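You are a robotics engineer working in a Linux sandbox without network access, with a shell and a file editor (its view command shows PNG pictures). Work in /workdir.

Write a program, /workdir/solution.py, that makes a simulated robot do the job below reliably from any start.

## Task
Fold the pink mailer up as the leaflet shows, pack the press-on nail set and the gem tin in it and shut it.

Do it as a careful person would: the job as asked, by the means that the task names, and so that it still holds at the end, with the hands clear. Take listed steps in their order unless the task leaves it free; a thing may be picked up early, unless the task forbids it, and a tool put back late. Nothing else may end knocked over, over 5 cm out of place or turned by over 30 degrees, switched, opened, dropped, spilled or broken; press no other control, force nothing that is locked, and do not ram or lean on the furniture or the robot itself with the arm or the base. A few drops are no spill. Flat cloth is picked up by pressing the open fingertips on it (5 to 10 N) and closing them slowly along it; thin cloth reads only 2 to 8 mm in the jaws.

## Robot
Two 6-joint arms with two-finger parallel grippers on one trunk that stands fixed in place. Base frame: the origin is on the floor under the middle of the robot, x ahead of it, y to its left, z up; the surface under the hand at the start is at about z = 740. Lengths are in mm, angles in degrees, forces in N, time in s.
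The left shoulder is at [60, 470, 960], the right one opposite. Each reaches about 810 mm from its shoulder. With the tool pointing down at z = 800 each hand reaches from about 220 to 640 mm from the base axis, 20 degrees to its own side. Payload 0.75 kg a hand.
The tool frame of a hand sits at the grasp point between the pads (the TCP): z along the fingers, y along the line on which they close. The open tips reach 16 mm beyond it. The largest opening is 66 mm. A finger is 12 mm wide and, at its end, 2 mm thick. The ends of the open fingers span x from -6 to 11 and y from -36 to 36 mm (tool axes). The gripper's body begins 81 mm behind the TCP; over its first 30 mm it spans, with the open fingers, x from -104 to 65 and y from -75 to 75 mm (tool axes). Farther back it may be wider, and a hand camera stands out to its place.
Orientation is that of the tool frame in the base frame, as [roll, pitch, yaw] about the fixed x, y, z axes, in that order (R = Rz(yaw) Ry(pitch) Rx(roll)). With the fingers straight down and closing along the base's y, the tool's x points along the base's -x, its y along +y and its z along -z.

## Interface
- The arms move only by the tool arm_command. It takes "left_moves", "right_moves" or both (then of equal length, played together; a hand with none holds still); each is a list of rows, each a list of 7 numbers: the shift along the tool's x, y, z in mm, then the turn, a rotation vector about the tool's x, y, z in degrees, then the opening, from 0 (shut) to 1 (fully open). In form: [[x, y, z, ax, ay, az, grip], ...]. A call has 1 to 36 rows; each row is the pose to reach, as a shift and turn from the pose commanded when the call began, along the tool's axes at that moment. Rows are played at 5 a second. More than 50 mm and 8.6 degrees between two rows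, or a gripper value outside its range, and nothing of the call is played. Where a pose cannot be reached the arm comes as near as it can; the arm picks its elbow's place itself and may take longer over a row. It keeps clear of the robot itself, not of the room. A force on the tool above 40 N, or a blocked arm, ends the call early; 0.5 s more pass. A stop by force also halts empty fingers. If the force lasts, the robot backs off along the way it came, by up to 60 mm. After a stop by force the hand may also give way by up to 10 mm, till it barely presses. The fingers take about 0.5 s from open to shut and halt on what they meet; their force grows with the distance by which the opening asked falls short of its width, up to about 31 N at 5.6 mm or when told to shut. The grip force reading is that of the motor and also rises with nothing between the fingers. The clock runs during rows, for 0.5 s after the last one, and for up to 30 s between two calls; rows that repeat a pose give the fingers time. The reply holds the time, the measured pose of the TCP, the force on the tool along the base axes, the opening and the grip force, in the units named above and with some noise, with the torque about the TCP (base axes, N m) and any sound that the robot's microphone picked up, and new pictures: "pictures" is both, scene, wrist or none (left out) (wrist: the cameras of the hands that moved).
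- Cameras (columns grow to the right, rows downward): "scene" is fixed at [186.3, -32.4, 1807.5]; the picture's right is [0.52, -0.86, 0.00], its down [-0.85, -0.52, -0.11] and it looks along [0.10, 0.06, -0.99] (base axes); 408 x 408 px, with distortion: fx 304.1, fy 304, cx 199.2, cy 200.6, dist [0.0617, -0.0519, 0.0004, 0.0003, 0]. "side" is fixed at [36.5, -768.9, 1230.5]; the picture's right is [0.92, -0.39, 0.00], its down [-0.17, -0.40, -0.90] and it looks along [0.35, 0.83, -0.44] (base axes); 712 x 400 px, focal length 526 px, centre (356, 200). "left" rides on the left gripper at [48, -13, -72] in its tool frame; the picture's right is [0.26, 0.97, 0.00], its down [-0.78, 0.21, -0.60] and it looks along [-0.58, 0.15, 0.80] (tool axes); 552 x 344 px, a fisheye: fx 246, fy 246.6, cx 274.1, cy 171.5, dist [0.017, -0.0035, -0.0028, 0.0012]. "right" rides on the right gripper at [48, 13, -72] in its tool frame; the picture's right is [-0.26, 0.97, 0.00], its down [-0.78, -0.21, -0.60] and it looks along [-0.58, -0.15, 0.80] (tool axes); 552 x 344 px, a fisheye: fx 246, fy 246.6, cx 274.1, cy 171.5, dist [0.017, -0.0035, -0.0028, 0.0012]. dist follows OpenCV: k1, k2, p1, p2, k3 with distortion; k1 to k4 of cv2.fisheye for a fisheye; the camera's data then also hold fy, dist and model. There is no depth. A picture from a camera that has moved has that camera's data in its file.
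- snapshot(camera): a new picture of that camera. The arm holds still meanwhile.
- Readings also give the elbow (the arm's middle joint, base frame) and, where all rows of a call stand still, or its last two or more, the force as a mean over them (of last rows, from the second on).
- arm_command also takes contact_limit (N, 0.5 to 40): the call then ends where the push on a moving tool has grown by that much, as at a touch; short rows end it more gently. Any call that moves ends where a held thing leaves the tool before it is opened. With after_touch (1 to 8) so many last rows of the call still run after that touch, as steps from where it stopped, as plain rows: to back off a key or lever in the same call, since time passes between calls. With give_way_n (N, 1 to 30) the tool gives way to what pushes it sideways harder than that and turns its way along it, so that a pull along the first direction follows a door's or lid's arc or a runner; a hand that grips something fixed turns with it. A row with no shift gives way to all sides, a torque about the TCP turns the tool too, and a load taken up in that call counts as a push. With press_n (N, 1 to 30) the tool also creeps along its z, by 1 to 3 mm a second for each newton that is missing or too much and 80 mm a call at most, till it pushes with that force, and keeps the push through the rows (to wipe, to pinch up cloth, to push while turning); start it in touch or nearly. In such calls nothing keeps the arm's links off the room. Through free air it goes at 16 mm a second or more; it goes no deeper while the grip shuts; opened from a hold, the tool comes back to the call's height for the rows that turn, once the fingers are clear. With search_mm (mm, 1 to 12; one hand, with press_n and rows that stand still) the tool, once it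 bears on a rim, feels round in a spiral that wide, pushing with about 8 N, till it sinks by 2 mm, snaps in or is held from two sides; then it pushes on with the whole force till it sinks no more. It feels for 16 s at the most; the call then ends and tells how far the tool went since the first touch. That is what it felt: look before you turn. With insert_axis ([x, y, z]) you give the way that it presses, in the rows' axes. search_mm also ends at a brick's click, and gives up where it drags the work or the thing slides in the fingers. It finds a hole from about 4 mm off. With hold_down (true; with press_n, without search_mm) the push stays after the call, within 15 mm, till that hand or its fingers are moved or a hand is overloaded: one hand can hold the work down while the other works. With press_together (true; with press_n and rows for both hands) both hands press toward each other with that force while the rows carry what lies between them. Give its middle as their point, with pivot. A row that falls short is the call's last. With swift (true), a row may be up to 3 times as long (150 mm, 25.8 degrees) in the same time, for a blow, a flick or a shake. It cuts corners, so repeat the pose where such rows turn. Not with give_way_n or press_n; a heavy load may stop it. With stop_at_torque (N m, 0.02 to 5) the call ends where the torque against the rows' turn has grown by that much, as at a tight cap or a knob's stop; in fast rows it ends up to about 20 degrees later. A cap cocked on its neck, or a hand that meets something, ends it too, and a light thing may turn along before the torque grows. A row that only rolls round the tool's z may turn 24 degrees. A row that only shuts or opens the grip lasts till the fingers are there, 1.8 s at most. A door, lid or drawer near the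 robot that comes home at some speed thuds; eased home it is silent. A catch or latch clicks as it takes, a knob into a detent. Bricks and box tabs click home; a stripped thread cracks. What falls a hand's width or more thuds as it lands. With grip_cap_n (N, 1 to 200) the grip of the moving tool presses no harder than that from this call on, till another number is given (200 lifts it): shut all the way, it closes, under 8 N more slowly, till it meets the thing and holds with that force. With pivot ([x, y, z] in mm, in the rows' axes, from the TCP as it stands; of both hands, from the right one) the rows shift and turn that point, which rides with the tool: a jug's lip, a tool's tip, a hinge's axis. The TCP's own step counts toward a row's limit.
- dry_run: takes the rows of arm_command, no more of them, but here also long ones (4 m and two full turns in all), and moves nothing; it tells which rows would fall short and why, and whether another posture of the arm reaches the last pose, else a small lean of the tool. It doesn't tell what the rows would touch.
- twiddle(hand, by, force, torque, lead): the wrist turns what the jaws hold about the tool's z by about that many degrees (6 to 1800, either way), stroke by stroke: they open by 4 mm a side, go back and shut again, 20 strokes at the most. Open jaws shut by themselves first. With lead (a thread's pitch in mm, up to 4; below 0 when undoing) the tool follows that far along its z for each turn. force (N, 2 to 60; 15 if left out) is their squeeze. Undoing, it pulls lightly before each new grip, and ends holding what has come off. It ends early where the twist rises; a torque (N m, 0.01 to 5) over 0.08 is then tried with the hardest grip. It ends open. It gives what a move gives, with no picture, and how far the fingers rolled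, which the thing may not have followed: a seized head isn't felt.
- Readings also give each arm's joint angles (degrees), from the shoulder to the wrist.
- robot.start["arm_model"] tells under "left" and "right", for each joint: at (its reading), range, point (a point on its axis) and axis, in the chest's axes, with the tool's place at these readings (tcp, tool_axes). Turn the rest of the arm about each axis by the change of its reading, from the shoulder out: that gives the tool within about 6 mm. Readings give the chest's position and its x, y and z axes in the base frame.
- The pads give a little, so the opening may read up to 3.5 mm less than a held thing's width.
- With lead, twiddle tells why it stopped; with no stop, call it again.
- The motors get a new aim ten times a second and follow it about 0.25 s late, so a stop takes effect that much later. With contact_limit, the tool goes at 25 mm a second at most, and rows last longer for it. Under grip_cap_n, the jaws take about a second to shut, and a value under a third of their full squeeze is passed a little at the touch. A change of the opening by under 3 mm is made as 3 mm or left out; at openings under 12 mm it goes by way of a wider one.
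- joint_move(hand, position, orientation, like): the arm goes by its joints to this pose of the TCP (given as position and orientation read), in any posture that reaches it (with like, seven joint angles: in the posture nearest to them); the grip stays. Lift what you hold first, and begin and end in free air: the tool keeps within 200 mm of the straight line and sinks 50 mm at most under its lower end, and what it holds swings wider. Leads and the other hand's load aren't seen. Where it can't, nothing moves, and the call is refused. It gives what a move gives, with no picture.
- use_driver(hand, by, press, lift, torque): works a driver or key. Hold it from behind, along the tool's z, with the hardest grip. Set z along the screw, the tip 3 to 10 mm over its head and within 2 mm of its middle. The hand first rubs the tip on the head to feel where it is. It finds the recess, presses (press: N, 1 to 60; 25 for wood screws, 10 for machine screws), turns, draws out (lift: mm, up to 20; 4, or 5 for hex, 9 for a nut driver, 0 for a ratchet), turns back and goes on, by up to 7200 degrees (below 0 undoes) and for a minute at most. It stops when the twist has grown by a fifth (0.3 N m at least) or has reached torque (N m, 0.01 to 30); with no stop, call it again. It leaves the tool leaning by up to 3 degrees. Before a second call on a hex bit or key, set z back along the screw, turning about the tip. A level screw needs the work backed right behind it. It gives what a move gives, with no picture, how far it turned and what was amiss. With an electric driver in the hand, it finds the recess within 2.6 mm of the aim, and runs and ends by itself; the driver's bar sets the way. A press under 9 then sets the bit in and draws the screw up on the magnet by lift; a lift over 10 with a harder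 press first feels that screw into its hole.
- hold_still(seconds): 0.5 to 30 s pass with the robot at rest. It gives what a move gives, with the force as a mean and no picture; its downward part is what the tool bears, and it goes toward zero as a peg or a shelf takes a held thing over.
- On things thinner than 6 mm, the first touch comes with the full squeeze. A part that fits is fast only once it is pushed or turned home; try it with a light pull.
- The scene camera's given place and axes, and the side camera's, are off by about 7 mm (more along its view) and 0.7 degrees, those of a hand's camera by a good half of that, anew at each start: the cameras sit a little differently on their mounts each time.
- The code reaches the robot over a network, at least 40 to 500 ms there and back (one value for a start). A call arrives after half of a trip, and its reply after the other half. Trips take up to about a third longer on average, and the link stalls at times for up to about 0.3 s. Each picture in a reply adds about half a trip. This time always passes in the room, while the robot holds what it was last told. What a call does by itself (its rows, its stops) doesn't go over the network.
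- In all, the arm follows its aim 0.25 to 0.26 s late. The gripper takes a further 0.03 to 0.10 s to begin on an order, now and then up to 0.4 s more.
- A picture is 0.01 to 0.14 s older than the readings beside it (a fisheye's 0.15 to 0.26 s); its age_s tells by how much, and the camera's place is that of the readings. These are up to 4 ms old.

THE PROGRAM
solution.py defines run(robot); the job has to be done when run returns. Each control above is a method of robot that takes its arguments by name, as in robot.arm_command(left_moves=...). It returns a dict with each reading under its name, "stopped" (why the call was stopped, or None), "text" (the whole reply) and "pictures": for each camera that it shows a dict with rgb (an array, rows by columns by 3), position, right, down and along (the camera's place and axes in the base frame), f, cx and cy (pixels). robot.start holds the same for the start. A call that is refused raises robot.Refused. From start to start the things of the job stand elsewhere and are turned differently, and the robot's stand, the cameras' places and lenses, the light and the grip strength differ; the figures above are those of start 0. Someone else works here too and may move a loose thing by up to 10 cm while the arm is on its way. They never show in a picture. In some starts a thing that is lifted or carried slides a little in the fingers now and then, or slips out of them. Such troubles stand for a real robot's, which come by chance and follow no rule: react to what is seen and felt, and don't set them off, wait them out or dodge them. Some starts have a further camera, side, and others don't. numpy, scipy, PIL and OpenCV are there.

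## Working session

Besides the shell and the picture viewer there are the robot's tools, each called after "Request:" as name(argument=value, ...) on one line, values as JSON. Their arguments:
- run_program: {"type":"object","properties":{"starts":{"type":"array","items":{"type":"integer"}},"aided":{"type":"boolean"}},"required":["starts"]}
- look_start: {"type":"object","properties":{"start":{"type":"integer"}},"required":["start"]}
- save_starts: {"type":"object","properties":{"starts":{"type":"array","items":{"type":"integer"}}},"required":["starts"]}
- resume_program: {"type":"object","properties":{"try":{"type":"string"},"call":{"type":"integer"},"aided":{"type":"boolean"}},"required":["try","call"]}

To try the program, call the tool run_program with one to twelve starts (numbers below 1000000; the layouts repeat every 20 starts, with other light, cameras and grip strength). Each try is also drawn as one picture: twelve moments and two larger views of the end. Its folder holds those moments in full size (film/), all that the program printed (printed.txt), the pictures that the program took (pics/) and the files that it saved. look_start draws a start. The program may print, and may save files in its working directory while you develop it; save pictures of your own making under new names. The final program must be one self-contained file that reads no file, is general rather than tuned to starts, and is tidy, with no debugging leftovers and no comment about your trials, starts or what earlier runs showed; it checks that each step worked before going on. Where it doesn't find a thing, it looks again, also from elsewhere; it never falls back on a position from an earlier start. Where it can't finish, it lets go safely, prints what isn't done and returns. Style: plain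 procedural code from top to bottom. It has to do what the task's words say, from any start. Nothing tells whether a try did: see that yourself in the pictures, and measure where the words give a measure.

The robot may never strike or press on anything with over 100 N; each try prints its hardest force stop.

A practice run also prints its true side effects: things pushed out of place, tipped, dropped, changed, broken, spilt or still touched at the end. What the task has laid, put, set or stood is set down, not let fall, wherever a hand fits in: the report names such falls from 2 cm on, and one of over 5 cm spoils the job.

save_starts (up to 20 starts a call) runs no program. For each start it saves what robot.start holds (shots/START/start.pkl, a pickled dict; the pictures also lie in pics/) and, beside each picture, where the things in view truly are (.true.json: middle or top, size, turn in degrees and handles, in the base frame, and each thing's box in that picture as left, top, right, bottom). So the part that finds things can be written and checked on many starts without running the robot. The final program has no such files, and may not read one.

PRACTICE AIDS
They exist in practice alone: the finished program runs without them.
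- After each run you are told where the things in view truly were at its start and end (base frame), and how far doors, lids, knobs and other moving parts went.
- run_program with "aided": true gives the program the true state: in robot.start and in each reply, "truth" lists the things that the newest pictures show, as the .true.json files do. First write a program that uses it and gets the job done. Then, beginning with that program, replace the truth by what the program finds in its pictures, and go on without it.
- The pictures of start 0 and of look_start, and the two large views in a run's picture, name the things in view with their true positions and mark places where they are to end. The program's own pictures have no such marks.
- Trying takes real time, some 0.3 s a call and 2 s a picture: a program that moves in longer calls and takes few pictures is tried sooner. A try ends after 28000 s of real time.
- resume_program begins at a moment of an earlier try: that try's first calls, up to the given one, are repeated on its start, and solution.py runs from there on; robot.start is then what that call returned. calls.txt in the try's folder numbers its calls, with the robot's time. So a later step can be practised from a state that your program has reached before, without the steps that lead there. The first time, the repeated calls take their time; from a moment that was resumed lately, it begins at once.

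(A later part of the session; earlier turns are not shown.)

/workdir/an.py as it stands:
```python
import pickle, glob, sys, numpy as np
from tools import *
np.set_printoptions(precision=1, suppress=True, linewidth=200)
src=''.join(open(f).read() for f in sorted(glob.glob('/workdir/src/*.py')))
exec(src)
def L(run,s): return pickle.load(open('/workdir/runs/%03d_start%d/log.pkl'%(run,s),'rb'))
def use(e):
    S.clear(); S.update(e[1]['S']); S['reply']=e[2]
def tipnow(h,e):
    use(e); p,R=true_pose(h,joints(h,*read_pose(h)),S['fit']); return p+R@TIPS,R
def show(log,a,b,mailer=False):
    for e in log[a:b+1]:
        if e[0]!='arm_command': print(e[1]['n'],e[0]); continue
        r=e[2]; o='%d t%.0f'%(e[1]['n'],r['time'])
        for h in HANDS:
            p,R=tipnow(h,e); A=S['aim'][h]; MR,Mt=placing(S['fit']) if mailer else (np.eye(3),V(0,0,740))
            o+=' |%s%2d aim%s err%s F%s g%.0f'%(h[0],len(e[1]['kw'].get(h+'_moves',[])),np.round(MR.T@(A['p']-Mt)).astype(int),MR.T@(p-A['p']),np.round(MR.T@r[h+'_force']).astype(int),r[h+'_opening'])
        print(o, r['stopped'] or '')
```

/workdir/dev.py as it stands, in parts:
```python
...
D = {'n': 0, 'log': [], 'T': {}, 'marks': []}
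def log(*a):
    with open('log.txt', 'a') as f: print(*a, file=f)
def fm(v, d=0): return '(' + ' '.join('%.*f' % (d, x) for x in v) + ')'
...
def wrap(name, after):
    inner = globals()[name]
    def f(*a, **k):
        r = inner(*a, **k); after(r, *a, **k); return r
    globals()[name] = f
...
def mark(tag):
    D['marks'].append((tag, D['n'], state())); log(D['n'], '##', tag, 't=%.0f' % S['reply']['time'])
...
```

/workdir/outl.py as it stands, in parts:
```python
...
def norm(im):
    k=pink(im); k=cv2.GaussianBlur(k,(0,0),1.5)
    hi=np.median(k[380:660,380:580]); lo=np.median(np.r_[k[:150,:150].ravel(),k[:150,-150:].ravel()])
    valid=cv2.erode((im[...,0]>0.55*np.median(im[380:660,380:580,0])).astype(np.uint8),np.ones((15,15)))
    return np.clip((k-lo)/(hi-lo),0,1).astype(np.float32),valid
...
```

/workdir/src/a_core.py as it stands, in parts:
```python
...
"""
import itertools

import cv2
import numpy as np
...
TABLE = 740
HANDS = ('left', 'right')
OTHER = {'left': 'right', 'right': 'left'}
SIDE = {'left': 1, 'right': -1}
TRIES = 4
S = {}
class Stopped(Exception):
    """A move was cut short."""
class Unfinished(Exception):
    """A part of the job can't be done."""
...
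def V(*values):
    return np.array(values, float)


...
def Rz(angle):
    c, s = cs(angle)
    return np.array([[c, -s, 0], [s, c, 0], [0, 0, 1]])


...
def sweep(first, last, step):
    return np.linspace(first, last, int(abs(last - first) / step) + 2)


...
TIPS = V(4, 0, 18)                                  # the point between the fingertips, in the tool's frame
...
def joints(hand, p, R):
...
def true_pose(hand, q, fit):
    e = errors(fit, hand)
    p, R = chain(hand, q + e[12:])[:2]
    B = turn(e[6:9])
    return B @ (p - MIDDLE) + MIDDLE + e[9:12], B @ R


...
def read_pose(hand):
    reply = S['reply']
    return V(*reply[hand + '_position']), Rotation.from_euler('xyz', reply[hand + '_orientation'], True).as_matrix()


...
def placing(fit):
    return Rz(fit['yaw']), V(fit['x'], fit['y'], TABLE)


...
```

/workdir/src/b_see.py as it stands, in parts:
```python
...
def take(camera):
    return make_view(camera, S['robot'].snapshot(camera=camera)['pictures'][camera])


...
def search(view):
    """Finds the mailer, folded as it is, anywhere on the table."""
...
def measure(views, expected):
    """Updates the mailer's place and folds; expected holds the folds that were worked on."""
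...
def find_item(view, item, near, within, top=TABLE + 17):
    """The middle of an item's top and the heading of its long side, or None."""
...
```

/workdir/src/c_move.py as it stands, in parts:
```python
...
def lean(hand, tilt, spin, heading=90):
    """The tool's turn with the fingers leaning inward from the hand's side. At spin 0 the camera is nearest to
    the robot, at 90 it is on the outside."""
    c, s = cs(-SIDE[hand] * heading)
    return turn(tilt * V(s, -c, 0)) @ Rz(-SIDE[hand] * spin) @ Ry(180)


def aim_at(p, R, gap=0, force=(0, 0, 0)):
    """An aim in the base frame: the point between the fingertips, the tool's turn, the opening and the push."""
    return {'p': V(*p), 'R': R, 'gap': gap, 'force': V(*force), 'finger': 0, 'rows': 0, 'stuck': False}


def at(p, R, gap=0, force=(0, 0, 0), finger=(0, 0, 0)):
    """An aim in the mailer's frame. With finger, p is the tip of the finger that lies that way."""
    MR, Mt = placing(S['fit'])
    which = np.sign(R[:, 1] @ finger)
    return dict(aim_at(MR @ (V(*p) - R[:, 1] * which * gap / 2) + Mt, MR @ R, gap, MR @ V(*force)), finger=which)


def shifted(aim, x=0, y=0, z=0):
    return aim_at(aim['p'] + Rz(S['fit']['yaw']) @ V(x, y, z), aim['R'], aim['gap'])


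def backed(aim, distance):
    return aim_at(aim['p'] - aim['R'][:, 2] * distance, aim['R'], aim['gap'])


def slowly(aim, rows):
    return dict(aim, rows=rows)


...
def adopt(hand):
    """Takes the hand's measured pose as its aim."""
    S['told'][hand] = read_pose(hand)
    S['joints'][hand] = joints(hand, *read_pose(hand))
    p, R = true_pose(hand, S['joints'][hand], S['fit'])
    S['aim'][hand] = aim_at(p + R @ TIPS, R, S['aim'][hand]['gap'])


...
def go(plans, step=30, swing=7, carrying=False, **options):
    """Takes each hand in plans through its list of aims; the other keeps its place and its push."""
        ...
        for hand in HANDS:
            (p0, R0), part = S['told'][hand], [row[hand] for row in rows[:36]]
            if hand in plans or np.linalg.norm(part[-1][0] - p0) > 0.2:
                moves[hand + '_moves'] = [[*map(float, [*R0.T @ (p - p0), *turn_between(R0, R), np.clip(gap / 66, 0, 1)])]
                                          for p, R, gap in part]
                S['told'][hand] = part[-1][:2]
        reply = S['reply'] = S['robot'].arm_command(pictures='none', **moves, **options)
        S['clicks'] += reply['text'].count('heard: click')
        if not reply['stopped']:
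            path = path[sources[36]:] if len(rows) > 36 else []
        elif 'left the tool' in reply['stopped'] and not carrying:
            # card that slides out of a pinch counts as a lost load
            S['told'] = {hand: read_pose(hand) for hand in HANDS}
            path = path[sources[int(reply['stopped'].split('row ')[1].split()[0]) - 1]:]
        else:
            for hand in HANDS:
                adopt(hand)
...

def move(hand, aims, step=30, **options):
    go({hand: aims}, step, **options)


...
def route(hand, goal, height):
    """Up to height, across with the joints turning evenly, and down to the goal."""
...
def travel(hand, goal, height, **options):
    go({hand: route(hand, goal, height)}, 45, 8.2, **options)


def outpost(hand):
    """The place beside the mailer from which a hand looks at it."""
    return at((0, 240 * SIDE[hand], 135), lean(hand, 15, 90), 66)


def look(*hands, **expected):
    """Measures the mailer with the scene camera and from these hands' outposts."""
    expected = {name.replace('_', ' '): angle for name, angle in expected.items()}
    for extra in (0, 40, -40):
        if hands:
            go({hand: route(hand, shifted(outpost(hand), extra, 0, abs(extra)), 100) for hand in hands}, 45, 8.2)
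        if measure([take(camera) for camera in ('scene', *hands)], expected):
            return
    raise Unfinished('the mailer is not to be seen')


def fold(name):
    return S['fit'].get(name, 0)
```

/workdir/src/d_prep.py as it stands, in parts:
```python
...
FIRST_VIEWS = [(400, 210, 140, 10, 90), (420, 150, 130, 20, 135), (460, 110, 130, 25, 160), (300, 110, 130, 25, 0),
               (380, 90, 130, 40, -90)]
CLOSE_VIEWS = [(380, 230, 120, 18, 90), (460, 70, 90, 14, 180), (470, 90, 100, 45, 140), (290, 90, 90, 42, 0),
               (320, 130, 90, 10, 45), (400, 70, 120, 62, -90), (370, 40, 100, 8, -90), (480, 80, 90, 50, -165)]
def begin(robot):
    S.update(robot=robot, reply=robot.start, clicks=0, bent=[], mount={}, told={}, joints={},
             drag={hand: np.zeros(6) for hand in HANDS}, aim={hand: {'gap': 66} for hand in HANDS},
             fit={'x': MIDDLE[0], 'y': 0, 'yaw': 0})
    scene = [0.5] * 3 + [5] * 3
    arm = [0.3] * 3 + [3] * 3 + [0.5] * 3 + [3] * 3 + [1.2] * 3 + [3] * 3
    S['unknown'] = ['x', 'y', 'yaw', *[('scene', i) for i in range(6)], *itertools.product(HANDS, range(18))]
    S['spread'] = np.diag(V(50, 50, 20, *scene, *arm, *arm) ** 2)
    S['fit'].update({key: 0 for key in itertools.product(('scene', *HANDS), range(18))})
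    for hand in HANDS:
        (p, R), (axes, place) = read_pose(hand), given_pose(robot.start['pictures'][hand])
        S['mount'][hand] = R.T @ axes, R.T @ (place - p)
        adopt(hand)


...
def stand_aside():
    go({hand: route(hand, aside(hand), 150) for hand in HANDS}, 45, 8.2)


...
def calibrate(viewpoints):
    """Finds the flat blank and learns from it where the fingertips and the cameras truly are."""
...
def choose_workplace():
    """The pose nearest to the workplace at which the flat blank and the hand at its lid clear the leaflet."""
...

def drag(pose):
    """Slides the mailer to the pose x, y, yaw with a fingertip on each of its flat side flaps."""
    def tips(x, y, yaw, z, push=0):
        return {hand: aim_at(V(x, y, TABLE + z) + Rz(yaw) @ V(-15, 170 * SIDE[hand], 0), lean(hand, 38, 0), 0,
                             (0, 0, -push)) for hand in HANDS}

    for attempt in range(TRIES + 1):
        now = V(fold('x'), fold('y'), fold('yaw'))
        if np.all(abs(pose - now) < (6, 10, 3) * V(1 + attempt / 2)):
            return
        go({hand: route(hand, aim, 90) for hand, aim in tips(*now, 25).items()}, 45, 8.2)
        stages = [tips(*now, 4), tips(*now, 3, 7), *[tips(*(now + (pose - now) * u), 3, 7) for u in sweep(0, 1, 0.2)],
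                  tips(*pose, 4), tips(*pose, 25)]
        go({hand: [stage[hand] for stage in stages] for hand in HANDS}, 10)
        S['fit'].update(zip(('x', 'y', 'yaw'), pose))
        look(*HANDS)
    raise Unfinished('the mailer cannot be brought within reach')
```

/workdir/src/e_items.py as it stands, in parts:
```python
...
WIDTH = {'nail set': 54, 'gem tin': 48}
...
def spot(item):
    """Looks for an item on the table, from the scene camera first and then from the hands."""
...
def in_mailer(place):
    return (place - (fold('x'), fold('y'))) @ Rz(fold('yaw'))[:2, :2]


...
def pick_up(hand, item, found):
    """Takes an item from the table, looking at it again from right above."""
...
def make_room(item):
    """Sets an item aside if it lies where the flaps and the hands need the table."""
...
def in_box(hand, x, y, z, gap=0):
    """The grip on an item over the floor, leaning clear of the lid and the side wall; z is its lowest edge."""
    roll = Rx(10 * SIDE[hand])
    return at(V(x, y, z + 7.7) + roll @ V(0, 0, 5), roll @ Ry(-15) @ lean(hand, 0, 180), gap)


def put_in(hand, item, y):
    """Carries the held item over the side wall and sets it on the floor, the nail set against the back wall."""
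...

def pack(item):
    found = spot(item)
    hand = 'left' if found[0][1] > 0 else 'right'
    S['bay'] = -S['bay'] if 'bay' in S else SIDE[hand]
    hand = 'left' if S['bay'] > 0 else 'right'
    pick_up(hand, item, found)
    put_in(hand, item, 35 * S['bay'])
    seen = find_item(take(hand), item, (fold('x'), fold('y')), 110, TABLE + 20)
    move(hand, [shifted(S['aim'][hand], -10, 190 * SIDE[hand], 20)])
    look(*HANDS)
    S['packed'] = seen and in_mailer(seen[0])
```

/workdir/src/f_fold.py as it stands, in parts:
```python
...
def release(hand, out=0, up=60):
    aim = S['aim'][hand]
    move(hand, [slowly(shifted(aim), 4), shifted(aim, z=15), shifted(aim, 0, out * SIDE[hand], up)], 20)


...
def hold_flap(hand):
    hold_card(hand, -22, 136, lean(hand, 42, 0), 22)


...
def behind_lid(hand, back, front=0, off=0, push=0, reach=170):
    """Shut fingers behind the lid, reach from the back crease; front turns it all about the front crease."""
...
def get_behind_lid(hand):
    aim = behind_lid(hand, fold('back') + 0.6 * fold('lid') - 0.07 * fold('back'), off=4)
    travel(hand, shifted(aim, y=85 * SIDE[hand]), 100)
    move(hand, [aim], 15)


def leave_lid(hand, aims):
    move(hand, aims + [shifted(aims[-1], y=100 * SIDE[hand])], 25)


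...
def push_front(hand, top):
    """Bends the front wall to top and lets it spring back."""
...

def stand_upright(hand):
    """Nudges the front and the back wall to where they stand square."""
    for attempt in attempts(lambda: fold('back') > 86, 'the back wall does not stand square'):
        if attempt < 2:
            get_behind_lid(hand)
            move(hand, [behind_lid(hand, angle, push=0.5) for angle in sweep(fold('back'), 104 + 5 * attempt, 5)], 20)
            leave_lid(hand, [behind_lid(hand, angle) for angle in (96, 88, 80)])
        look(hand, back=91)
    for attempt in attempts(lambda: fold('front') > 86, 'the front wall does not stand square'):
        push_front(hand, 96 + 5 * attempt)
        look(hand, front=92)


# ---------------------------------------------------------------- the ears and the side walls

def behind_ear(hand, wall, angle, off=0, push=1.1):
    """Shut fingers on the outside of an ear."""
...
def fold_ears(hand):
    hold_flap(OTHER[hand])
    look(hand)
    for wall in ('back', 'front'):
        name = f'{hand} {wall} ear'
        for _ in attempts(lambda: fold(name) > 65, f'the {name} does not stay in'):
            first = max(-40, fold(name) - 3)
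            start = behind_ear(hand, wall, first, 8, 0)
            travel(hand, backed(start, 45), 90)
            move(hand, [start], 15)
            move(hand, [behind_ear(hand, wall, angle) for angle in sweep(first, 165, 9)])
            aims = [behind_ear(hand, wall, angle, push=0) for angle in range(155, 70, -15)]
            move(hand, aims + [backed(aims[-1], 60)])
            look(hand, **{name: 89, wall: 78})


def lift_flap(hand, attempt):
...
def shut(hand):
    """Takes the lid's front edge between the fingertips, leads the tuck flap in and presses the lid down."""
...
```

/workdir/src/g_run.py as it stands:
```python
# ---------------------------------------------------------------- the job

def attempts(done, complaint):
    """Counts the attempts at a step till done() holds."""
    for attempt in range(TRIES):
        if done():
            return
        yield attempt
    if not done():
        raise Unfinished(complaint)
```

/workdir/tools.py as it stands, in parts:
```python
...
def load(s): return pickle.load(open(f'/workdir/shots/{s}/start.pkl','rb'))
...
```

View /workdir/t.png

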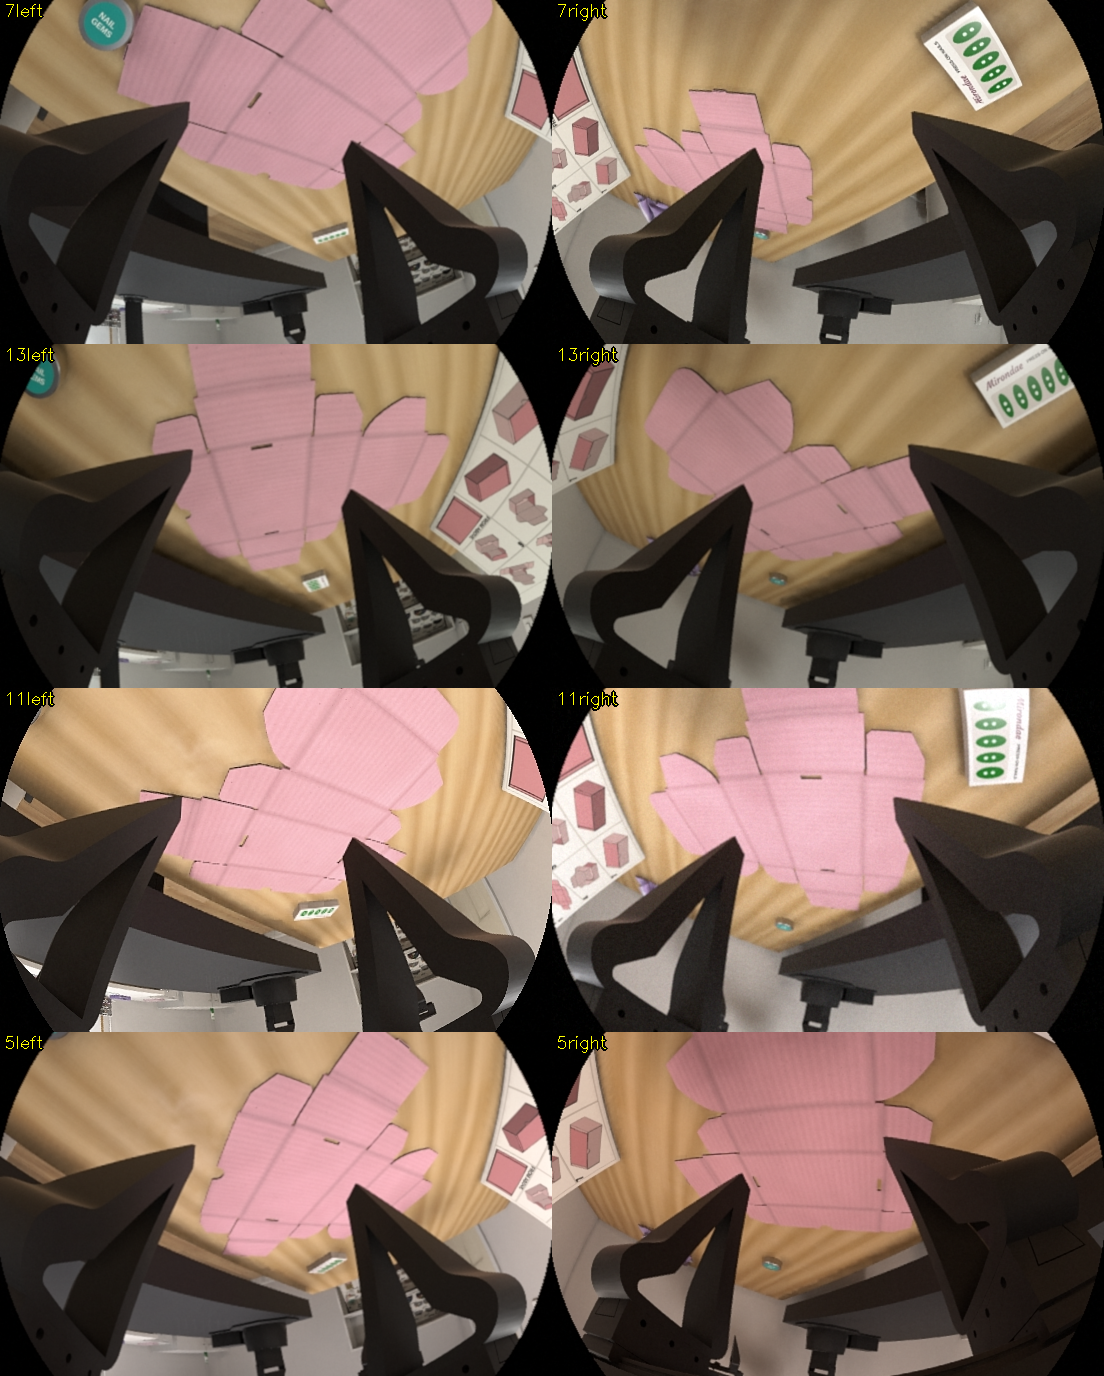

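```bash
cd /workdir && python - <<'E'
import re
def sub(f,a,b,n=1):
    s=open(f).read(); assert s.count(a)>=1,(f,a); open(f,'w').write(s.replace(a,b) if n==0 else s.replace(a,b,n))
sub('src/a_core.py','import itertools\n','import itertools\nimport re\n')
s=open('src/c_move.py').read()
a=s.index("        if not reply['stopped']:"); b=s.index("def move(hand")
s=s[:a]+'''        short = re.search(r'out of reach.*?row (\\d+)', reply['text'])
        # card that slides out of a pinch counts as a lost load
        cut = short or not carrying and re.search(r'row (\\d+).*left the tool', reply['stopped'] or '')
        if cut:
            S['told'], S['adrift'] = {hand: read_pose(hand) for hand in HANDS}, set(HANDS)
            path = path[sources[int(cut[1]) - 1] + 1:]
        elif reply['stopped']:
            S['adrift'] = set(HANDS)
            for hand in HANDS:
                adopt(hand)
            raise Stopped(reply['stopped'])
        else:
            path = path[sources[36]:] if len(rows) > 36 else []


def anchor(hand):
    """After a call that was cut short, makes the arm's commanded pose the one that the rows count from."""
    if hand in S['adrift']:
        p, R = S['told'][hand]
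        S['reply'] = S['robot'].joint_move(hand=hand, position=p.tolist(),
                                           orientation=Rotation.from_matrix(R).as_euler('xyz', True).tolist())
        S['adrift'].remove(hand)


'''+s[b:]
s=s.replace('''    return at((0, 240 * SIDE[hand], 135), lean(hand, 15, 90), 66)''','''    R = Rz(np.clip(fold('yaw'), -10, 10))
    return aim_at(placing(S['fit'])[1] + R @ V(0, 240 * SIDE[hand], 135), R @ lean(hand, 15, 90), 66)''')
s=s.replace('''        if measure([take(camera)''','''        for hand in hands:
            anchor(hand)
        if measure([take(camera)''')
open('src/c_move.py','w').write(s)
sub('src/d_prep.py',"clicks=0, bent=[],","clicks=0, bent=[], adrift=set(),")
s=open('src/d_prep.py').read()
a=s.index("def drag(pose)")
s=s[:a]+'''def drag(pose):
    """Slides the flat blank to the pose x, y, yaw under the fingertips of both hands."""
    def tips(hand, u, z, push=0):
        x, y, yaw = now + (pose - now) * u
        return aim_at(V(x, y, TABLE + z) + Rz(yaw) @ (middle + Rz(-now[2] / 2) @ V(0, 72 * SIDE[hand], 0)),
                      lean(hand, 40, 0, 75), 0, (0, 0, -push))

    def slide(hand):
        way = tips(hand, 1, 0)['p'] - tips(hand, 0, 0)['p']
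        rubbing = V(0, 0, -11) + 7 * way / max(25, np.linalg.norm(way))
        return [tips(hand, 0, 4), slowly(tips(hand, 0, 3, 11), 5),
                *[dict(tips(hand, u, 3), force=rubbing, rows=rows) for u in np.linspace(0.2, 1, 5)],
                slowly(tips(hand, 1, 3, 5), 3), tips(hand, 1, 25)]

    for attempt in range(TRIES + 2):
        now = V(fold('x'), fold('y'), fold('yaw'))
        if np.all(abs(pose - now) < V(6, 10, 3) * (1 + attempt / 3)):
            return
        middle = V(np.clip(375 - now[0], 0, 90), 0, 0)
        rows = 2 + int(np.linalg.norm((pose - now) * V(1, 1, 1.5)) / 50)
        go({hand: route(hand, tips(hand, 0, 25), 90) for hand in HANDS}, 45, 8.2)
        go({hand: slide(hand) for hand in HANDS}, 10)
        S['fit'].update(zip(('x', 'y', 'yaw'), pose))
        look(*HANDS)
    raise Unfinished('the mailer cannot be brought within reach')


def lay_out():
    """Clears the table's middle, brings the blank there and chooses the hand that works at the lid."""
    calibrate(FIRST_VIEWS)
    for item in WIDTH:
        make_room(item)
    stand_aside()
    S['lid hand'], pose = choose_workplace()
    look(*HANDS)
    drag(pose)
    calibrate(CLOSE_VIEWS)


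'''
open('src/d_prep.py','w').write(s)

s=open('src/e_items.py').read()
a=s.index("def pack(item)")
s=s[:a]+'''def lies_inside(hand, item):
    """Looks into the mailer from above; gives the item's place on its floor, or None."""
    travel(hand, in_box(hand, -5, 30 * SIDE[hand], 85, 66), 95)
    seen = find_item(take(hand), item, (fold('x'), fold('y')), 110, TABLE + 20)
    move(hand, [shifted(S['aim'][hand], -10, 190 * SIDE[hand], 20)])
    return in_mailer(seen[0]) if seen and np.all(abs(in_mailer(seen[0])) < (45, 75)) else None


def pack(item):
    for _ in attempts(lambda: item in S['packed'], f'the {item} is not in the mailer'):
        found = spot(item)
        hand = 'left' if found[0][1] > 0 else 'right'
        pick_up(hand, item, found)
        put_in(hand, item, 35 * SIDE[hand])
        place = lies_inside(hand, item)
        if place is not None:
            S['packed'][item] = place
        look(*HANDS)


'''
open('src/e_items.py','w').write(s)
sub('src/d_prep.py',"clicks=0, bent=[],","clicks=0, bent=[], packed={},")

s=open('src/f_fold.py').read()
a=s.index("def stand_upright"); b=s.index("# ---------------------------------------------------------------- the ears")
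s=s[:a]+'''def stand_upright(hand):
    """Nudges the front and the back wall to where they stand square."""
    hold_flap(OTHER[hand])
    look(hand)
    for attempt in attempts(lambda: fold('back') > 86, 'the back wall does not stand square'):
        get_behind_lid(hand)
        move(hand, [behind_lid(hand, angle, push=0.5) for angle in sweep(fold('back'), 104 + 6 * attempt, 5)], 20)
        leave_lid(hand, [behind_lid(hand, angle) for angle in (96, 88, 80)])
        look(hand, back=91)
    for attempt in attempts(lambda: fold('front') > 86, 'the front wall does not stand square'):
        push_front(hand, 96 + 6 * attempt)
        look(hand, front=92)
    release(OTHER[hand], 60)


'''+s[b:]
s=s.replace('''            look(hand, **{name: 89, wall: 78})
''','''            look(hand, **{name: 89, wall: 78})
    release(OTHER[hand], 60)
''')
open('src/f_fold.py','w').write(s)
open('src/g_run.py','a').write('''def back_off():
    """Takes both hands away from the work the way that their fingers came."""
    for _ in range(TRIES):
        try:
            opened = {hand: dict(aim, gap=min(66, S['reply'][hand + '_opening'] + 8)) for hand, aim in S['aim'].items()}
            go({hand: [slowly(shifted(aim), 4), backed(aim, 60), shifted(backed(aim, 60), z=40)]
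                for hand, aim in opened.items()}, 15, grip_cap_n=200)
            return stand_aside()
        except Stopped:
            pass


def persist(step, *arguments):
    """Does a step; if a move is stopped, backs off, looks at what it has left and starts the step again."""
    for _ in range(TRIES):
        try:
            return step(*arguments)
        except Stopped as stop:
            reason = stop
            back_off()
            look(*HANDS)
    raise Unfinished(f'the hands keep being stopped ({reason})')


def run(robot):
    begin(robot)
    try:
        persist(lay_out)
        lid_hand = S['lid hand']
        persist(start_creases, lid_hand)
        persist(raise_front, OTHER[lid_hand])
        persist(raise_back, lid_hand)
        for hand in HANDS:
            persist(fold_ears, hand)
        persist(stand_upright, lid_hand)
        persist(fold_side, 'left', False)
        persist(fold_side, 'right', True)
        for item in WIDTH:
            persist(pack, item)
        persist(fold_tuck, 'right')
        for hand in HANDS:
            persist(fold_wing, hand)
        persist(shut, 'right')
        print('The mailer is folded, packed and shut.')
    except (Unfinished, Stopped, robot.Refused) as trouble:
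        print(f'The job is not finished: {trouble}.')
        back_off()
''')
E
grep -h "left the tool" -r runs/04[0-6]*/*.txt | head -3; grep -n "fold_side\|def side\|def tuck\|def wing\|def close\|def shut" lib*.py | head; ls e*.py | tail -8 | tr '\n' ' '; cat e46.py 2>/dev/null | head -30
```

```text
lib3.py:88:def side(h): return -SG[h]
lib4.py:2:def sideA(h, a, b): s = side(h); return {('outer', s): a, ('top', s): min(b, 80 + (b - 80) * 0.1), ('inner', s): b - min(b, 80 + (b - 80) * 0.1)}
lib5.py:6:def wing(h, b, a=0, gap=0, F=0, y=112, t=55):
lib6.py:10:def wingp(h, w, off=0, r=32, u=32, F=0, back=2):
lib6.py:45:def wingp(h, w, off=0, r=40, u=46, F=0, back=2, dx=0):
lib6.py:71:def wingp(h, w, off=0, F=0, dx=0):
lib6.py:85:def shut(h, lid, tuck, r=29, off=0, wide=0, F=0):
e37.py e38.py e39.py e4.py e40.py e5.py e6.py e7.py 
```

```bash
cd /workdir && python - <<'E'
import pickle,glob
seen=set()
for f in sorted(glob.glob('runs/04[0-6]*/log.pkl')):
    for e in pickle.load(open(f,'rb')):
        s=e[2].get('stopped')
        if s and s[:20] not in seen: seen.add(s[:20]); print(f,repr(s))
E
cat >> dev.py <<'E'
def _persist(step, *a):
    mark(step.__name__ + ' ' + ' '.join(map(str, a))); return real_persist(step, *a)
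real_persist = persist; persist = _persist
def _item(r, view, item, near, within, top=TABLE + 17):
    t = [t for k, t in D['T'].items() if item in k and 'goal' not in k]
    if t: log(D['n'], 'item', view['camera'][0], item[:4], fm(t[0]['centre']), r and 'e' + fm(r[0] - t[0]['centre'][:2], 1) + ('a%.0f' % ((r[1] - t[0]['yaw'] + 90) % 180 - 90) if item == 'nail set' else ''))
wrap('find_item', _item)
_print = print
def print(*a, **k):
    if not k: log('PRINT', *a)
    _print(*a, **k)
E
./mk; python -c "import solution"
```

```text
runs/041_start18/log.pkl 'stopped in row 3 (left hand): the held thing left the tool; the commanded pose is now the measured one'
```

Request:
run_program(starts=[11,5], aided=true)

```text
start 11: the program ran to its end; ended at 390 s after 164 calls; force stops 0; side effects: none; picture: runs/049_start11/film.png
truly, at the start (base frame, mm): pink mailer middle [355.0, -54.0, 741.0], turned -56.0 degrees; press-on nail set middle [300.0, -265.0, 748.0], turned 140.0 degrees; pink mailer inside top [358.0, -52.0, 743.0], turned -56.0 degrees; gem tin middle [278.0, 295.0, 748.0], turned -71.0 degrees; pink mailer left back ear middle [361.0, 79.0, 741.0], turned to 0.0 degrees (shut 90.0, open 0.0); pink mailer left inner wall middle [252.0, 97.0, 741.0], turned to -0.0 degrees (shut 90.0, open 0.0); pink mailer left wall top middle [270.0, 70.0, 741.0], turned to -0.0 degrees (shut 90.0, open 0.0); pink mailer left outer wall middle [289.0, 43.0, 741.0], turned to -0.0 degrees (shut 90.0, open 0.0); pink mailer left lid wing middle [433.0, 117.0, 741.0], turned to 0.0 degrees (shut 90.0, open 0.0); pink mailer right front ear middle [349.0, -188.0, 741.0], turned to -0.0 degrees (shut 90.0, open 0.0); pink mailer right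 outer wall middle [421.0, -152.0, 741.0], turned to -0.0 degrees (shut 90.0, open 0.0); pink mailer right wall top middle [440.0, -179.0, 741.0], turned to -0.0 degrees (shut 90.0, open 0.0); pink mailer right inner wall middle [458.0, -206.0, 741.0], turned to -0.0 degrees (shut 90.0, open 0.0); pink mailer back wall middle [422.0, -9.0, 741.0], turned to -0.0 degrees (shut 90.0, open 0.0); pink mailer left front ear middle [229.0, -10.0, 741.0], turned to -0.0 degrees (shut 90.0, open 0.0); pink mailer front wall middle [288.0, -100.0, 741.0], turned to 0.0 degrees (shut 90.0, open 0.0)
truly, at the end (base frame, mm): pink mailer middle [395.0, -2.0, 761.0], turned -89.0 degrees; press-on nail set middle [315.0, -349.0, 748.0], turned 138.0 degrees; pink mailer inside top [399.0, -2.0, 761.0], turned -89.0 degrees; gem tin middle [278.0, 295.0, 748.0], turned -71.0 degrees; pink mailer left inner wall middle [391.0, 180.0, 763.0], turned to -0.0 degrees (shut 90.0, open 0.0); pink mailer right inner wall middle [399.0, -185.0, 763.0], turned to -0.0 degrees (shut 90.0, open 0.0); purple towel middle [618.0, 514.0, 763.0], its own corners [[540.0, 578.0, 743.0], [612.0, 461.0, 742.0], [729.0, 457.0, 743.0], [583.0, 596.0, 751.0]], 25% lying open; pink mailer left wall top middle [392.0, 148.0, 762.0], turned to -0.0 degrees (shut 90.0, open 0.0); pink mailer right wall top middle [398.0, -153.0, 762.0], turned to -0.0 degrees (shut 90.0, open 0.0); pink mailer left outer wall middle [392.0, 116.0, 762.0], turned to 1.2 degrees (shut 90.0, open 0.0); pink mailer right outer wall middle [397.0, -120.0, 762.0], turned to 1.2 degrees (shut 90.0, open 0.0); pink mailer right front ear middle [323.0, -111.0, 792.0], turned to 0.0 degrees (shut 90.0, open 0.0); pink mailer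 left front ear middle [319.0, 103.0, 792.0], turned to 0.0 degrees (shut 90.0, open 0.0); pink mailer left back ear middle [468.0, 107.0, 742.0], turned to -0.0 degrees (shut 90.0, open 0.0); pink mailer right back ear middle [473.0, -108.0, 742.0], turned to 0.3 degrees (shut 90.0, open 0.0); pink mailer left lid wing middle [549.0, 99.0, 742.0], turned to 0.0 degrees (shut 90.0, open 0.0)
truly, parts that move: pink mailer left back ear turns from 90 (shut) to 0 (open) degrees: 0 at the start, -1.1 to 0 on the way, -0 at the end; pink mailer left inner wall turns from 90 (shut) to 0 (open) degrees: -0 at the start, -0 to -0 on the way, -0 at the end; pink mailer left wall top turns from 90 (shut) to 0 (open) degrees: -0 at the start, -0 to -0 on the way, -0 at the end; pink mailer left outer wall turns from 90 (shut) to 0 (open) degrees: -0 at the start, -0 to 3.3 on the way, 1.2 at the end; pink mailer left lid wing turns from 90 (shut) to 0 (open) degrees: 0 at the start, 0 to 0 on the way, 0 at the end; pink mailer right front ear turns from 90 (shut) to 0 (open) degrees: -0 at the start, -0 to -0 on the way, 0 at the end; pink mailer right outer wall turns from 90 (shut) to 0 (open) degrees: -0 at the start, -0 to 3.4 on the way, 1.2 at the end; pink mailer right wall top turns from 90 (shut) to 0 (open) degrees: -0 at the start, -0 to -0 on the way, -0 at the end
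The job is not finished: the back crease does not bend.

start 5: the program ran to its end; ended at 173 s after 78 calls; force stops 0; side effects: none; picture: runs/049_start5/film.png
truly, at the start (base frame, mm): pink mailer middle [382.0, -37.0, 741.0], turned -143.0 degrees; press-on nail set middle [324.0, -354.0, 748.0], turned 29.0 degrees; pink mailer inside top [385.0, -40.0, 743.0], turned -143.0 degrees; gem tin middle [337.0, 281.0, 748.0], turned -107.0 degrees; pink mailer front wall middle [333.0, 27.0, 741.0], turned to 0.0 degrees (shut 90.0, open 0.0); pink mailer left front ear middle [420.0, 91.0, 741.0], turned to -0.0 degrees (shut 90.0, open 0.0); pink mailer left outer wall middle [476.0, 34.0, 741.0], turned to -0.0 degrees (shut 90.0, open 0.0); pink mailer right front ear middle [248.0, -38.0, 741.0], turned to -0.0 degrees (shut 90.0, open 0.0); pink mailer right lid wing middle [401.0, -225.0, 741.0], turned to 0.0 degrees (shut 90.0, open 0.0); pink mailer right back ear middle [345.0, -165.0, 741.0], turned to 0.0 degrees (shut 90.0, open 0.0); pink mailer left wall top middle [502.0, 54.0, 741.0], turned to -0.0 degrees (shut 90.0, open 0.0); pink mailer left inner wall middle [528.0, 73.0, 741.0], turned to -0.0 degrees (shut 90.0, open 0.0); pink mailer right outer wall middle [288.0, -108.0, 741.0], turned to -0.0 degrees (shut 90.0, open 0.0); pink mailer lid middle [479.0, -165.0, 741.0], turned to -0.0 degrees (shut 90.0, open 0.0); pink mailer back wall middle [431.0, -102.0, 741.0], turned to -0.0 degrees (shut 90.0, open 0.0); pink mailer right wall top middle [262.0, -128.0, 741.0], turned to -0.0 degrees (shut 90.0, open 0.0)
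truly, at the end (base frame, mm): pink mailer middle [389.0, 4.0, 741.0], turned -99.0 degrees; press-on nail set middle [324.0, -354.0, 748.0], turned 29.0 degrees; pink mailer inside top [393.0, 3.0, 743.0], turned -99.0 degrees; gem tin middle [337.0, 281.0, 748.0], turned -107.0 degrees; pink mailer left inner wall middle [416.0, 184.0, 742.0], turned to 0.0 degrees (shut 90.0, open 0.0); pink mailer right inner wall middle [362.0, -177.0, 742.0], turned to 0.0 degrees (shut 90.0, open 0.0); pink mailer left wall top middle [411.0, 153.0, 742.0], turned to 0.0 degrees (shut 90.0, open 0.0); purple towel middle [618.0, 514.0, 763.0], its own corners [[540.0, 578.0, 743.0], [612.0, 461.0, 742.0], [729.0, 457.0, 743.0], [584.0, 596.0, 751.0]], 25% lying open; pink mailer right wall top middle [366.0, -145.0, 742.0], turned to 0.0 degrees (shut 90.0, open 0.0); pink mailer left outer wall middle [406.0, 120.0, 742.0], turned to 0.0 degrees (shut 90.0, open 0.0); pink mailer left front ear middle [326.0, 122.0, 742.0], turned to 0.0 degrees (shut 90.0, open 0.0); pink mailer right outer wall middle [371.0, -113.0, 742.0], turned to 0.0 degrees (shut 90.0, open 0.0); pink mailer right back ear middle [451.0, -114.0, 742.0], turned to 0.0 degrees (shut 90.0, open 0.0); pink mailer right lid wing middle [533.0, -118.0, 742.0], turned to 0.0 degrees (shut 90.0, open 0.0); pink mailer left back ear middle [484.0, 98.0, 742.0], turned to 0.0 degrees (shut 90.0, open 0.0); pink mailer right front ear middle [294.0, -91.0, 742.0], turned to 0.0 degrees (shut 90.0, open 0.0)
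truly, parts that move: pink mailer front wall turns from 90 (shut) to 0 (open) degrees: 0 at the start, 0 to 0 on the way, 0 at the end; pink mailer left front ear turns from 90 (shut) to 0 (open) degrees: -0 at the start, -0 to -0 on the way, 0 at the end; pink mailer left outer wall turns from 90 (shut) to 0 (open) degrees: -0 at the start, -0 to 0.1 on the way, 0 at the end; pink mailer right front ear turns from 90 (shut) to 0 (open) degrees: -0 at the start, -0 to -0 on the way, 0 at the end; pink mailer right lid wing turns from 90 (shut) to 0 (open) degrees: 0 at the start, 0 to 0 on the way, 0 at the end; pink mailer right back ear turns from 90 (shut) to 0 (open) degrees: 0 at the start, 0 to 0 on the way, 0 at the end; pink mailer left wall top turns from 90 (shut) to 0 (open) degrees: -0 at the start, -0 to -0 on the way, 0 at the end; pink mailer left inner wall turns from 90 (shut) to 0 (open) degrees: -0 at the start, -0 to -0 on the way, 0 at the end
The job is not finished: the mailer cannot be brought within reach.
```

```bash
cd /workdir && for s in 11 5; do echo "== $s"; cat runs/049_start$s/log.txt; done
```

```text
== 11
0 ## lay_out  t=0
26 cal (351 -51 34)e(-3.9 2.9 0.3) s(-0.1 0.3 0.2 1.6 0.5 0.8) l(-0.1 0.1 0.1 2.9 -1.0 3.3 -0.5 -0.3 0.1 -0.9 1.2 -1.1 -0.4 -0.3 0.5 2.0 0.1 -3.5) r(-0.0 -0.0 -0.1 5.0 -1.7 0.3 0.4 0.1 0.1 0.5 -0.8 -0.2 -0.9 0.1 -0.4 4.3 1.1 -1.6)
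28 item s nail (300 -265 748) None
30 item l nail (300 -265 748) None
32 item r nail (300 -265 748) e(-1.5 6.6)a-1
34 item r nail (300 -265 748) e(0.2 7.1)a-6
40 item s nail (315 -349 748) None
42 item l nail (315 -349 748) None
44 item r nail (315 -349 748) e(-0.8 6.1)a-2
46 item s gem  (278 295 748) e(-2.5 4.3)
52 see slr (351 -51 34)e(-4.0 3.1 0.3) d0.01
58 see slr (378 -7 7)e(-4.5 2.9 -0.1) d0.02
64 see slr (385 -4 3)e(-4.5 3.4 0.0) d0.02
102 cal (387 -5 3)e(-2.1 1.5 -0.1) s(-0.1 0.4 0.3 2.3 0.6 0.7) l(-0.1 0.1 0.1 3.5 -2.1 6.5 -0.2 -0.2 0.1 -1.2 1.9 -0.7 -0.8 -0.1 0.0 2.4 0.3 -4.1) r(-0.0 -0.0 -0.1 4.8 -2.1 1.5 0.5 0.2 0.1 0.6 -1.3 0.3 -1.2 -0.1 -0.2 4.2 1.2 -1.8)
102 ## start_creases right t=227
107 see sl (388 -5 3)e(-1.5 1.0 -0.1) d0.01
117 see slr (389 -5 3)e(-1.6 1.2 -0.4) TILT14 f=24/1 b=-0/14 d0.03
122 see sl (391 -3 2)e(-1.0 1.7 0.4) TILT14 f=22/1 b=-1/14 d0.04
132 see slr (391 -3 2)e(-2.9 1.0 0.2) TILT21 f=38/1 b=-0/21 d0.06
137 see sl (392 -2 2)e(-2.0 1.6 0.0) TILT21 f=37/1 b=-1/21 d0.06
147 see slr (392 -2 2)e(-3.2 1.4 0.6) TILT22 f=40/1 b=-1/22 d0.06
152 see sl (392 -1 1)e(-2.9 1.7 0.5) TILT22 f=40/1 b=-1/22 d0.06
162 see slr (392 -1 1)e(-3.5 0.6 0.4) TILT22 f=40/1 b=-1/22 d0.06
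PRINT The job is not finished: the back crease does not bend.
== 5
0 ## lay_out  t=0
26 cal (386 -35 -53)e(3.9 2.1 -0.2) s(-0.1 -0.4 -0.1 -1.9 0.3 3.4) l(-0.1 0.2 0.1 0.8 -1.9 0.0 -0.1 0.0 -0.1 0.1 -0.1 -0.4 0.3 0.2 -0.2 -1.6 -1.0 0.4) r(-0.1 0.2 0.1 5.0 -0.4 -5.0 -0.3 0.3 0.0 0.5 -0.2 1.5 -0.6 -0.1 -0.1 0.7 0.5 -3.2)
28 item s nail (324 -354 748) None
30 item l nail (324 -354 748) None
32 item r nail (324 -354 748) e(5.8 0.9)a-1
34 item s gem  (337 281 748) e(7.4 3.7)
40 see slr (386 -35 -53)e(4.3 2.0 -0.2) d0.01
46 see slr (397 7 -15)e(5.6 1.8 2.9) d0.04
52 see slr (396 8 -16)e(4.5 2.5 -0.3) d0.01
58 see slr (397 8 -15)e(3.9 2.4 -0.7) d0.01
64 see slr (394 7 -12)e(4.5 2.0 -0.7) d0.01
70 see slr (393 4 -10)e(4.6 2.0 -0.6) d0.01
76 see slr (393 6 -9)e(4.2 1.8 0.1) d0.01
PRINT The job is not finished: the mailer cannot be brought within reach.
```

```bash
cd /workdir && python - <<'E'
import pickle,sys
sys.path.insert(0,'.')
from an import *
l=L(49,5); show(l,41,55)
E
cat >> dev.py <<'E'
def restore_at(robot, run, n):
    l = pickle.load(open('/workdir/runs/%s/log.pkl' % run, 'rb'))
    k = [i for i, e in enumerate(l) if e[1]['n'] == n][0]
    S.update(l[k][1]['S']); 
    if k + 1 < len(l) and l[k][0] == 'snapshot':
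        for key in ('fit', 'bent', 'spread'): S[key] = l[k + 1][1]['S'][key]
    S['robot'] = robot; S['reply'] = robot.start; D['n'] = n
def tipnow(h):
    p, R = true_pose(h, joints(h, *read_pose(h)), S['fit']); return p + R @ TIPS
def tell(tag=''):
    MR, Mt = placing(S['fit'])
    log(D['n'], tag, *['%s%s e%s F%s g%.0f' % (h[0], fm(MR.T @ (tipnow(h) - Mt)), fm(MR.T @ (tipnow(h) - S['aim'][h]['p']), 1), fm(MR.T @ S['reply'][h + '_force']), S['reply'][h + '_opening']) for h in HANDS])
E
cat > x2.py <<'E'
def main(robot):
    restore_at(robot,'049_start5',52)
    def tips(hand, u, z, push=0):
        x, y, yaw = now + (pose - now) * u
        return aim_at(V(x, y, TABLE + z) + Rz(yaw) @ (V(0, 72 * SIDE[hand], 0)), lean(hand, 40, 0, 75), 0, (0, 0, -push))
    for push,d in ((11,(-11,-8,16)),(11,(10,10,-16)),(6,(-10,-10,16))):
        now = V(fold('x'), fold('y'), fold('yaw')); pose=now+d
        go({hand: route(hand, tips(hand, 0, 25), 90) for hand in HANDS}, 45, 8.2)
        go({h:[tips(h,0,4),slowly(tips(h,0,3,push),5)] for h in HANDS},10); tell('down')
        off={h:V(0,0,0) for h in HANDS}
        for k in range(4):
            go({h:[dict(tips(h,1,3,push),p=tips(h,1,3)['p']+off[h])] for h in HANDS},5)
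            err={h:(tips(h,1,3)['p']-tipnow(h))*V(1,1,0) for h in HANDS}
            log('  ',*[fm(err[h],1)+fm(S['reply'][h+'_force']) for h in HANDS])
            for h in HANDS: off[h]+=err[h]
        go({h:[slowly(tips(h,1,3,push/2),3),tips(h,1,25)] for h in HANDS},10)
        S['fit'].update(zip(('x', 'y', 'yaw'), pose))
        look(*HANDS); log(push,d,'->',fm(V(fold('x'), fold('y'), fold('yaw'))-now,1))
E
./mk x2.py
```

```text
41 t79 |l25 aim[418  29  25] err[-3.3 -2.2 -0.5] F[-4  6  5] g0 |r25 aim[354 -99  25] err[-0.2 -0.1  2.4] F[-4 -5  6] g0 
42 t85 |l29 aim[353  64  25] err[-0.8  0.4  0.3] F[ 4 -5 -8] g0 |r29 aim[417 -64  25] err[-0.7 -0.7 -0.9] F[ 5  5 -8] g0 
43 t90 |l21 aim[385 240 135] err[-1.4  0.2  0.6] F[-2 -1 -5] g66 |r21 aim[ 385 -240  135] err[-3.  -1.1  1.9] F[ 8  6 -3] g66 
44 snapshot
45 snapshot
46 snapshot
47 t95 |l19 aim[406  78  25] err[-1.   0.3  1.5] F[-3  5  5] g0 |r19 aim[387 -65  25] err[-3.7 -0.8  2.6] F[-5 -5  5] g0 
48 t101 |l24 aim[376  71  25] err[-3.7 -0.8 -1.4] F[ 4 -6 -7] g0 |r24 aim[394 -71  25] err[ 1.7 -1.7 -0.7] F[ 4  6 -8] g0 
49 t105 |l19 aim[385 240 135] err[-2.2 -1.2  0.5] F[ 0 -1 -6] g66 |r19 aim[ 385 -240  135] err[-2.1 -0.1  1.1] F[ 7  5 -4] g66 
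50 snapshot
51 snapshot
52 snapshot
53 t110 |l19 aim[407  80  25] err[-0.9  0.5 -1.3] F[-4  3  5] g0 |r19 aim[386 -63  25] err[-1.2 -0.3 -0.8] F[-5 -6  5] g0 
54 t116 |l24 aim[375  71  25] err[-3.3 -0.9 -2. ] F[ 5 -6 -8] g0 |r24 aim[395 -71  25] err[ 0.1  0.6 -2.4] F[ 6  5 -8] g0 
55 t120 |l19 aim[385 240 135] err[-2.3 -0.4 -0.3] F[-1 -2 -6] g66 |r19 aim[ 385 -240  135] err[-1.7 -1.3 -1.2] F[ 6  4 -3] g66 
```

Request:
resume_program(try="049_start5", call=52)

```text
start 5: the program ran to its end; ended at 134 s after 14 calls; force stops 1, the hardest at 40 N; side effects: order box is still touched; picture: runs/050_start5/film.png
truly, at the start (base frame, mm): pink mailer middle [382.0, -37.0, 741.0], turned -143.0 degrees; press-on nail set middle [324.0, -354.0, 748.0], turned 29.0 degrees; pink mailer inside top [385.0, -40.0, 743.0], turned -143.0 degrees; gem tin middle [337.0, 281.0, 748.0], turned -107.0 degrees; pink mailer front wall middle [333.0, 27.0, 741.0], turned to 0.0 degrees (shut 90.0, open 0.0); pink mailer left front ear middle [420.0, 91.0, 741.0], turned to -0.0 degrees (shut 90.0, open 0.0); pink mailer left outer wall middle [476.0, 34.0, 741.0], turned to -0.0 degrees (shut 90.0, open 0.0); pink mailer right front ear middle [248.0, -38.0, 741.0], turned to -0.0 degrees (shut 90.0, open 0.0); pink mailer right lid wing middle [401.0, -225.0, 741.0], turned to 0.0 degrees (shut 90.0, open 0.0); pink mailer right back ear middle [345.0, -165.0, 741.0], turned to 0.0 degrees (shut 90.0, open 0.0); pink mailer left wall top middle [502.0, 54.0, 741.0], turned to -0.0 degrees (shut 90.0, open 0.0); pink mailer left inner wall middle [528.0, 73.0, 741.0], turned to -0.0 degrees (shut 90.0, open 0.0); pink mailer right outer wall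 middle [288.0, -108.0, 741.0], turned to -0.0 degrees (shut 90.0, open 0.0); pink mailer lid middle [479.0, -165.0, 741.0], turned to -0.0 degrees (shut 90.0, open 0.0); pink mailer back wall middle [431.0, -102.0, 741.0], turned to -0.0 degrees (shut 90.0, open 0.0); pink mailer right wall top middle [262.0, -128.0, 741.0], turned to -0.0 degrees (shut 90.0, open 0.0)
truly, at the end (base frame, mm): pink mailer middle [397.0, 2.0, 741.0], turned -102.0 degrees; press-on nail set middle [324.0, -354.0, 748.0], turned 29.0 degrees; pink mailer inside top [401.0, 1.0, 743.0], turned -102.0 degrees; gem tin middle [337.0, 281.0, 748.0], turned -107.0 degrees; pink mailer left outer wall middle [421.0, 118.0, 742.0], turned to 0.1 degrees (shut 90.0, open 0.0); pink mailer right outer wall middle [373.0, -113.0, 742.0], turned to 0.0 degrees (shut 90.0, open 0.0); pink mailer left wall top middle [428.0, 150.0, 742.0], turned to -0.0 degrees (shut 90.0, open 0.0); pink mailer right wall top middle [366.0, -145.0, 742.0], turned to 0.0 degrees (shut 90.0, open 0.0); pink mailer right back ear middle [453.0, -119.0, 742.0], turned to 0.0 degrees (shut 90.0, open 0.0); pink mailer left front ear middle [341.0, 124.0, 742.0], turned to 0.0 degrees (shut 90.0, open 0.0); pink mailer left back ear middle [497.0, 91.0, 742.0], turned to 0.0 degrees (shut 90.0, open 0.0); pink mailer right front ear middle [297.0, -87.0, 742.0], turned to 0.0 degrees (shut 90.0, open 0.0); pink mailer left inner wall middle [435.0, 181.0, 742.0], turned to 0.0 degrees (shut 90.0, open 0.0); pink mailer right inner wall middle [360.0, -177.0, 742.0], turned to 0.0 degrees (shut 90.0, open 0.0); pink mailer back wall middle [477.0, -14.0, 742.0], turned to 0.0 degrees (shut 90.0, open 0.0); pink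 mailer front wall middle [318.0, 19.0, 742.0], turned to 0.0 degrees (shut 90.0, open 0.0)
truly, parts that move: pink mailer front wall turns from 90 (shut) to 0 (open) degrees: 0 at the start, 0 to 0 on the way, 0 at the end; pink mailer left front ear turns from 90 (shut) to 0 (open) degrees: -0 at the start, -0 to -0 on the way, 0 at the end; pink mailer left outer wall turns from 90 (shut) to 0 (open) degrees: -0 at the start, -0 to 0.1 on the way, 0.1 at the end; pink mailer right front ear turns from 90 (shut) to 0 (open) degrees: -0 at the start, -0 to -0 on the way, 0 at the end; pink mailer right lid wing turns from 90 (shut) to 0 (open) degrees: 0 at the start, 0 to 0 on the way, 0 at the end; pink mailer right back ear turns from 90 (shut) to 0 (open) degrees: 0 at the start, 0 to 0 on the way, 0 at the end; pink mailer left wall top turns from 90 (shut) to 0 (open) degrees: -0 at the start, -0 to -0 on the way, -0 at the end; pink mailer left inner wall turns from 90 (shut) to 0 (open) degrees: -0 at the start, -0 to -0 on the way, 0 at the end
```

```bash
cd /workdir && cat runs/050*/log.txt
```

```text
54 down l(1 71 1) e(0.9 -1.4 -1.5) F(-2 0 10) g0 r(1 -70 6) e(1.4 1.9 3.1) F(-4 -5 17) g0
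   (-11.4 -9.6 0.0)(9 -2 2) (7.6 -11.2 -0.0)(-2 6 13)
   (-1.9 -2.4 0.0)(5 2 4) (4.8 -2.3 -0.0)(-1 6 10)
   (4.1 2.5 0.0)(4 2 6) (3.9 0.1 -0.0)(-13 -1 17)
   (6.2 3.4 0.0)(-2 3 6) (3.1 -0.2 -0.0)(-16 -7 22)
63 see slr (395 2 -10)  d0.01
11 (-11, -8, 16) -> (-1.0 -6.7 6.3)
65 down l(-1 72 2) e(-0.5 -0.3 -1.2) F(-1 2 10) g0 r(2 -71 6) e(1.6 1.3 3.0) F(-6 -11 19) g0
66 STOP stopped in row 6 (right hand): the force on the tool passed its limit at 40 N (the readings are from after the
Traceback (most recent call last):
  File "solution.py", line 1344, in run
    try: (globals().get('main') or real_run)(spy)
         ~~~~~~~~~~~~~~~~~~~~~~~~~~~~~~~~~~~^^^^^
  File "solution.py", line 1381, in main
    go({h:[dict(tips(h,1,3,push),p=tips(h,1,3)['p']+off[h])] for h in HANDS},5)
    ~~^^^^^^^^^^^^^^^^^^^^^^^^^^^^^^^^^^^^^^^^^^^^^^^^^^^^^^^^^^^^^^^^^^^^^^^^^
  File "solution.py", line 533, in go
    raise Stopped(reply['stopped'])
<run_path>.Stopped: stopped in row 6 (right hand): the force on the tool passed its limit at 40 N (the readings are from after the stop); the commanded pose is now the measured one
```

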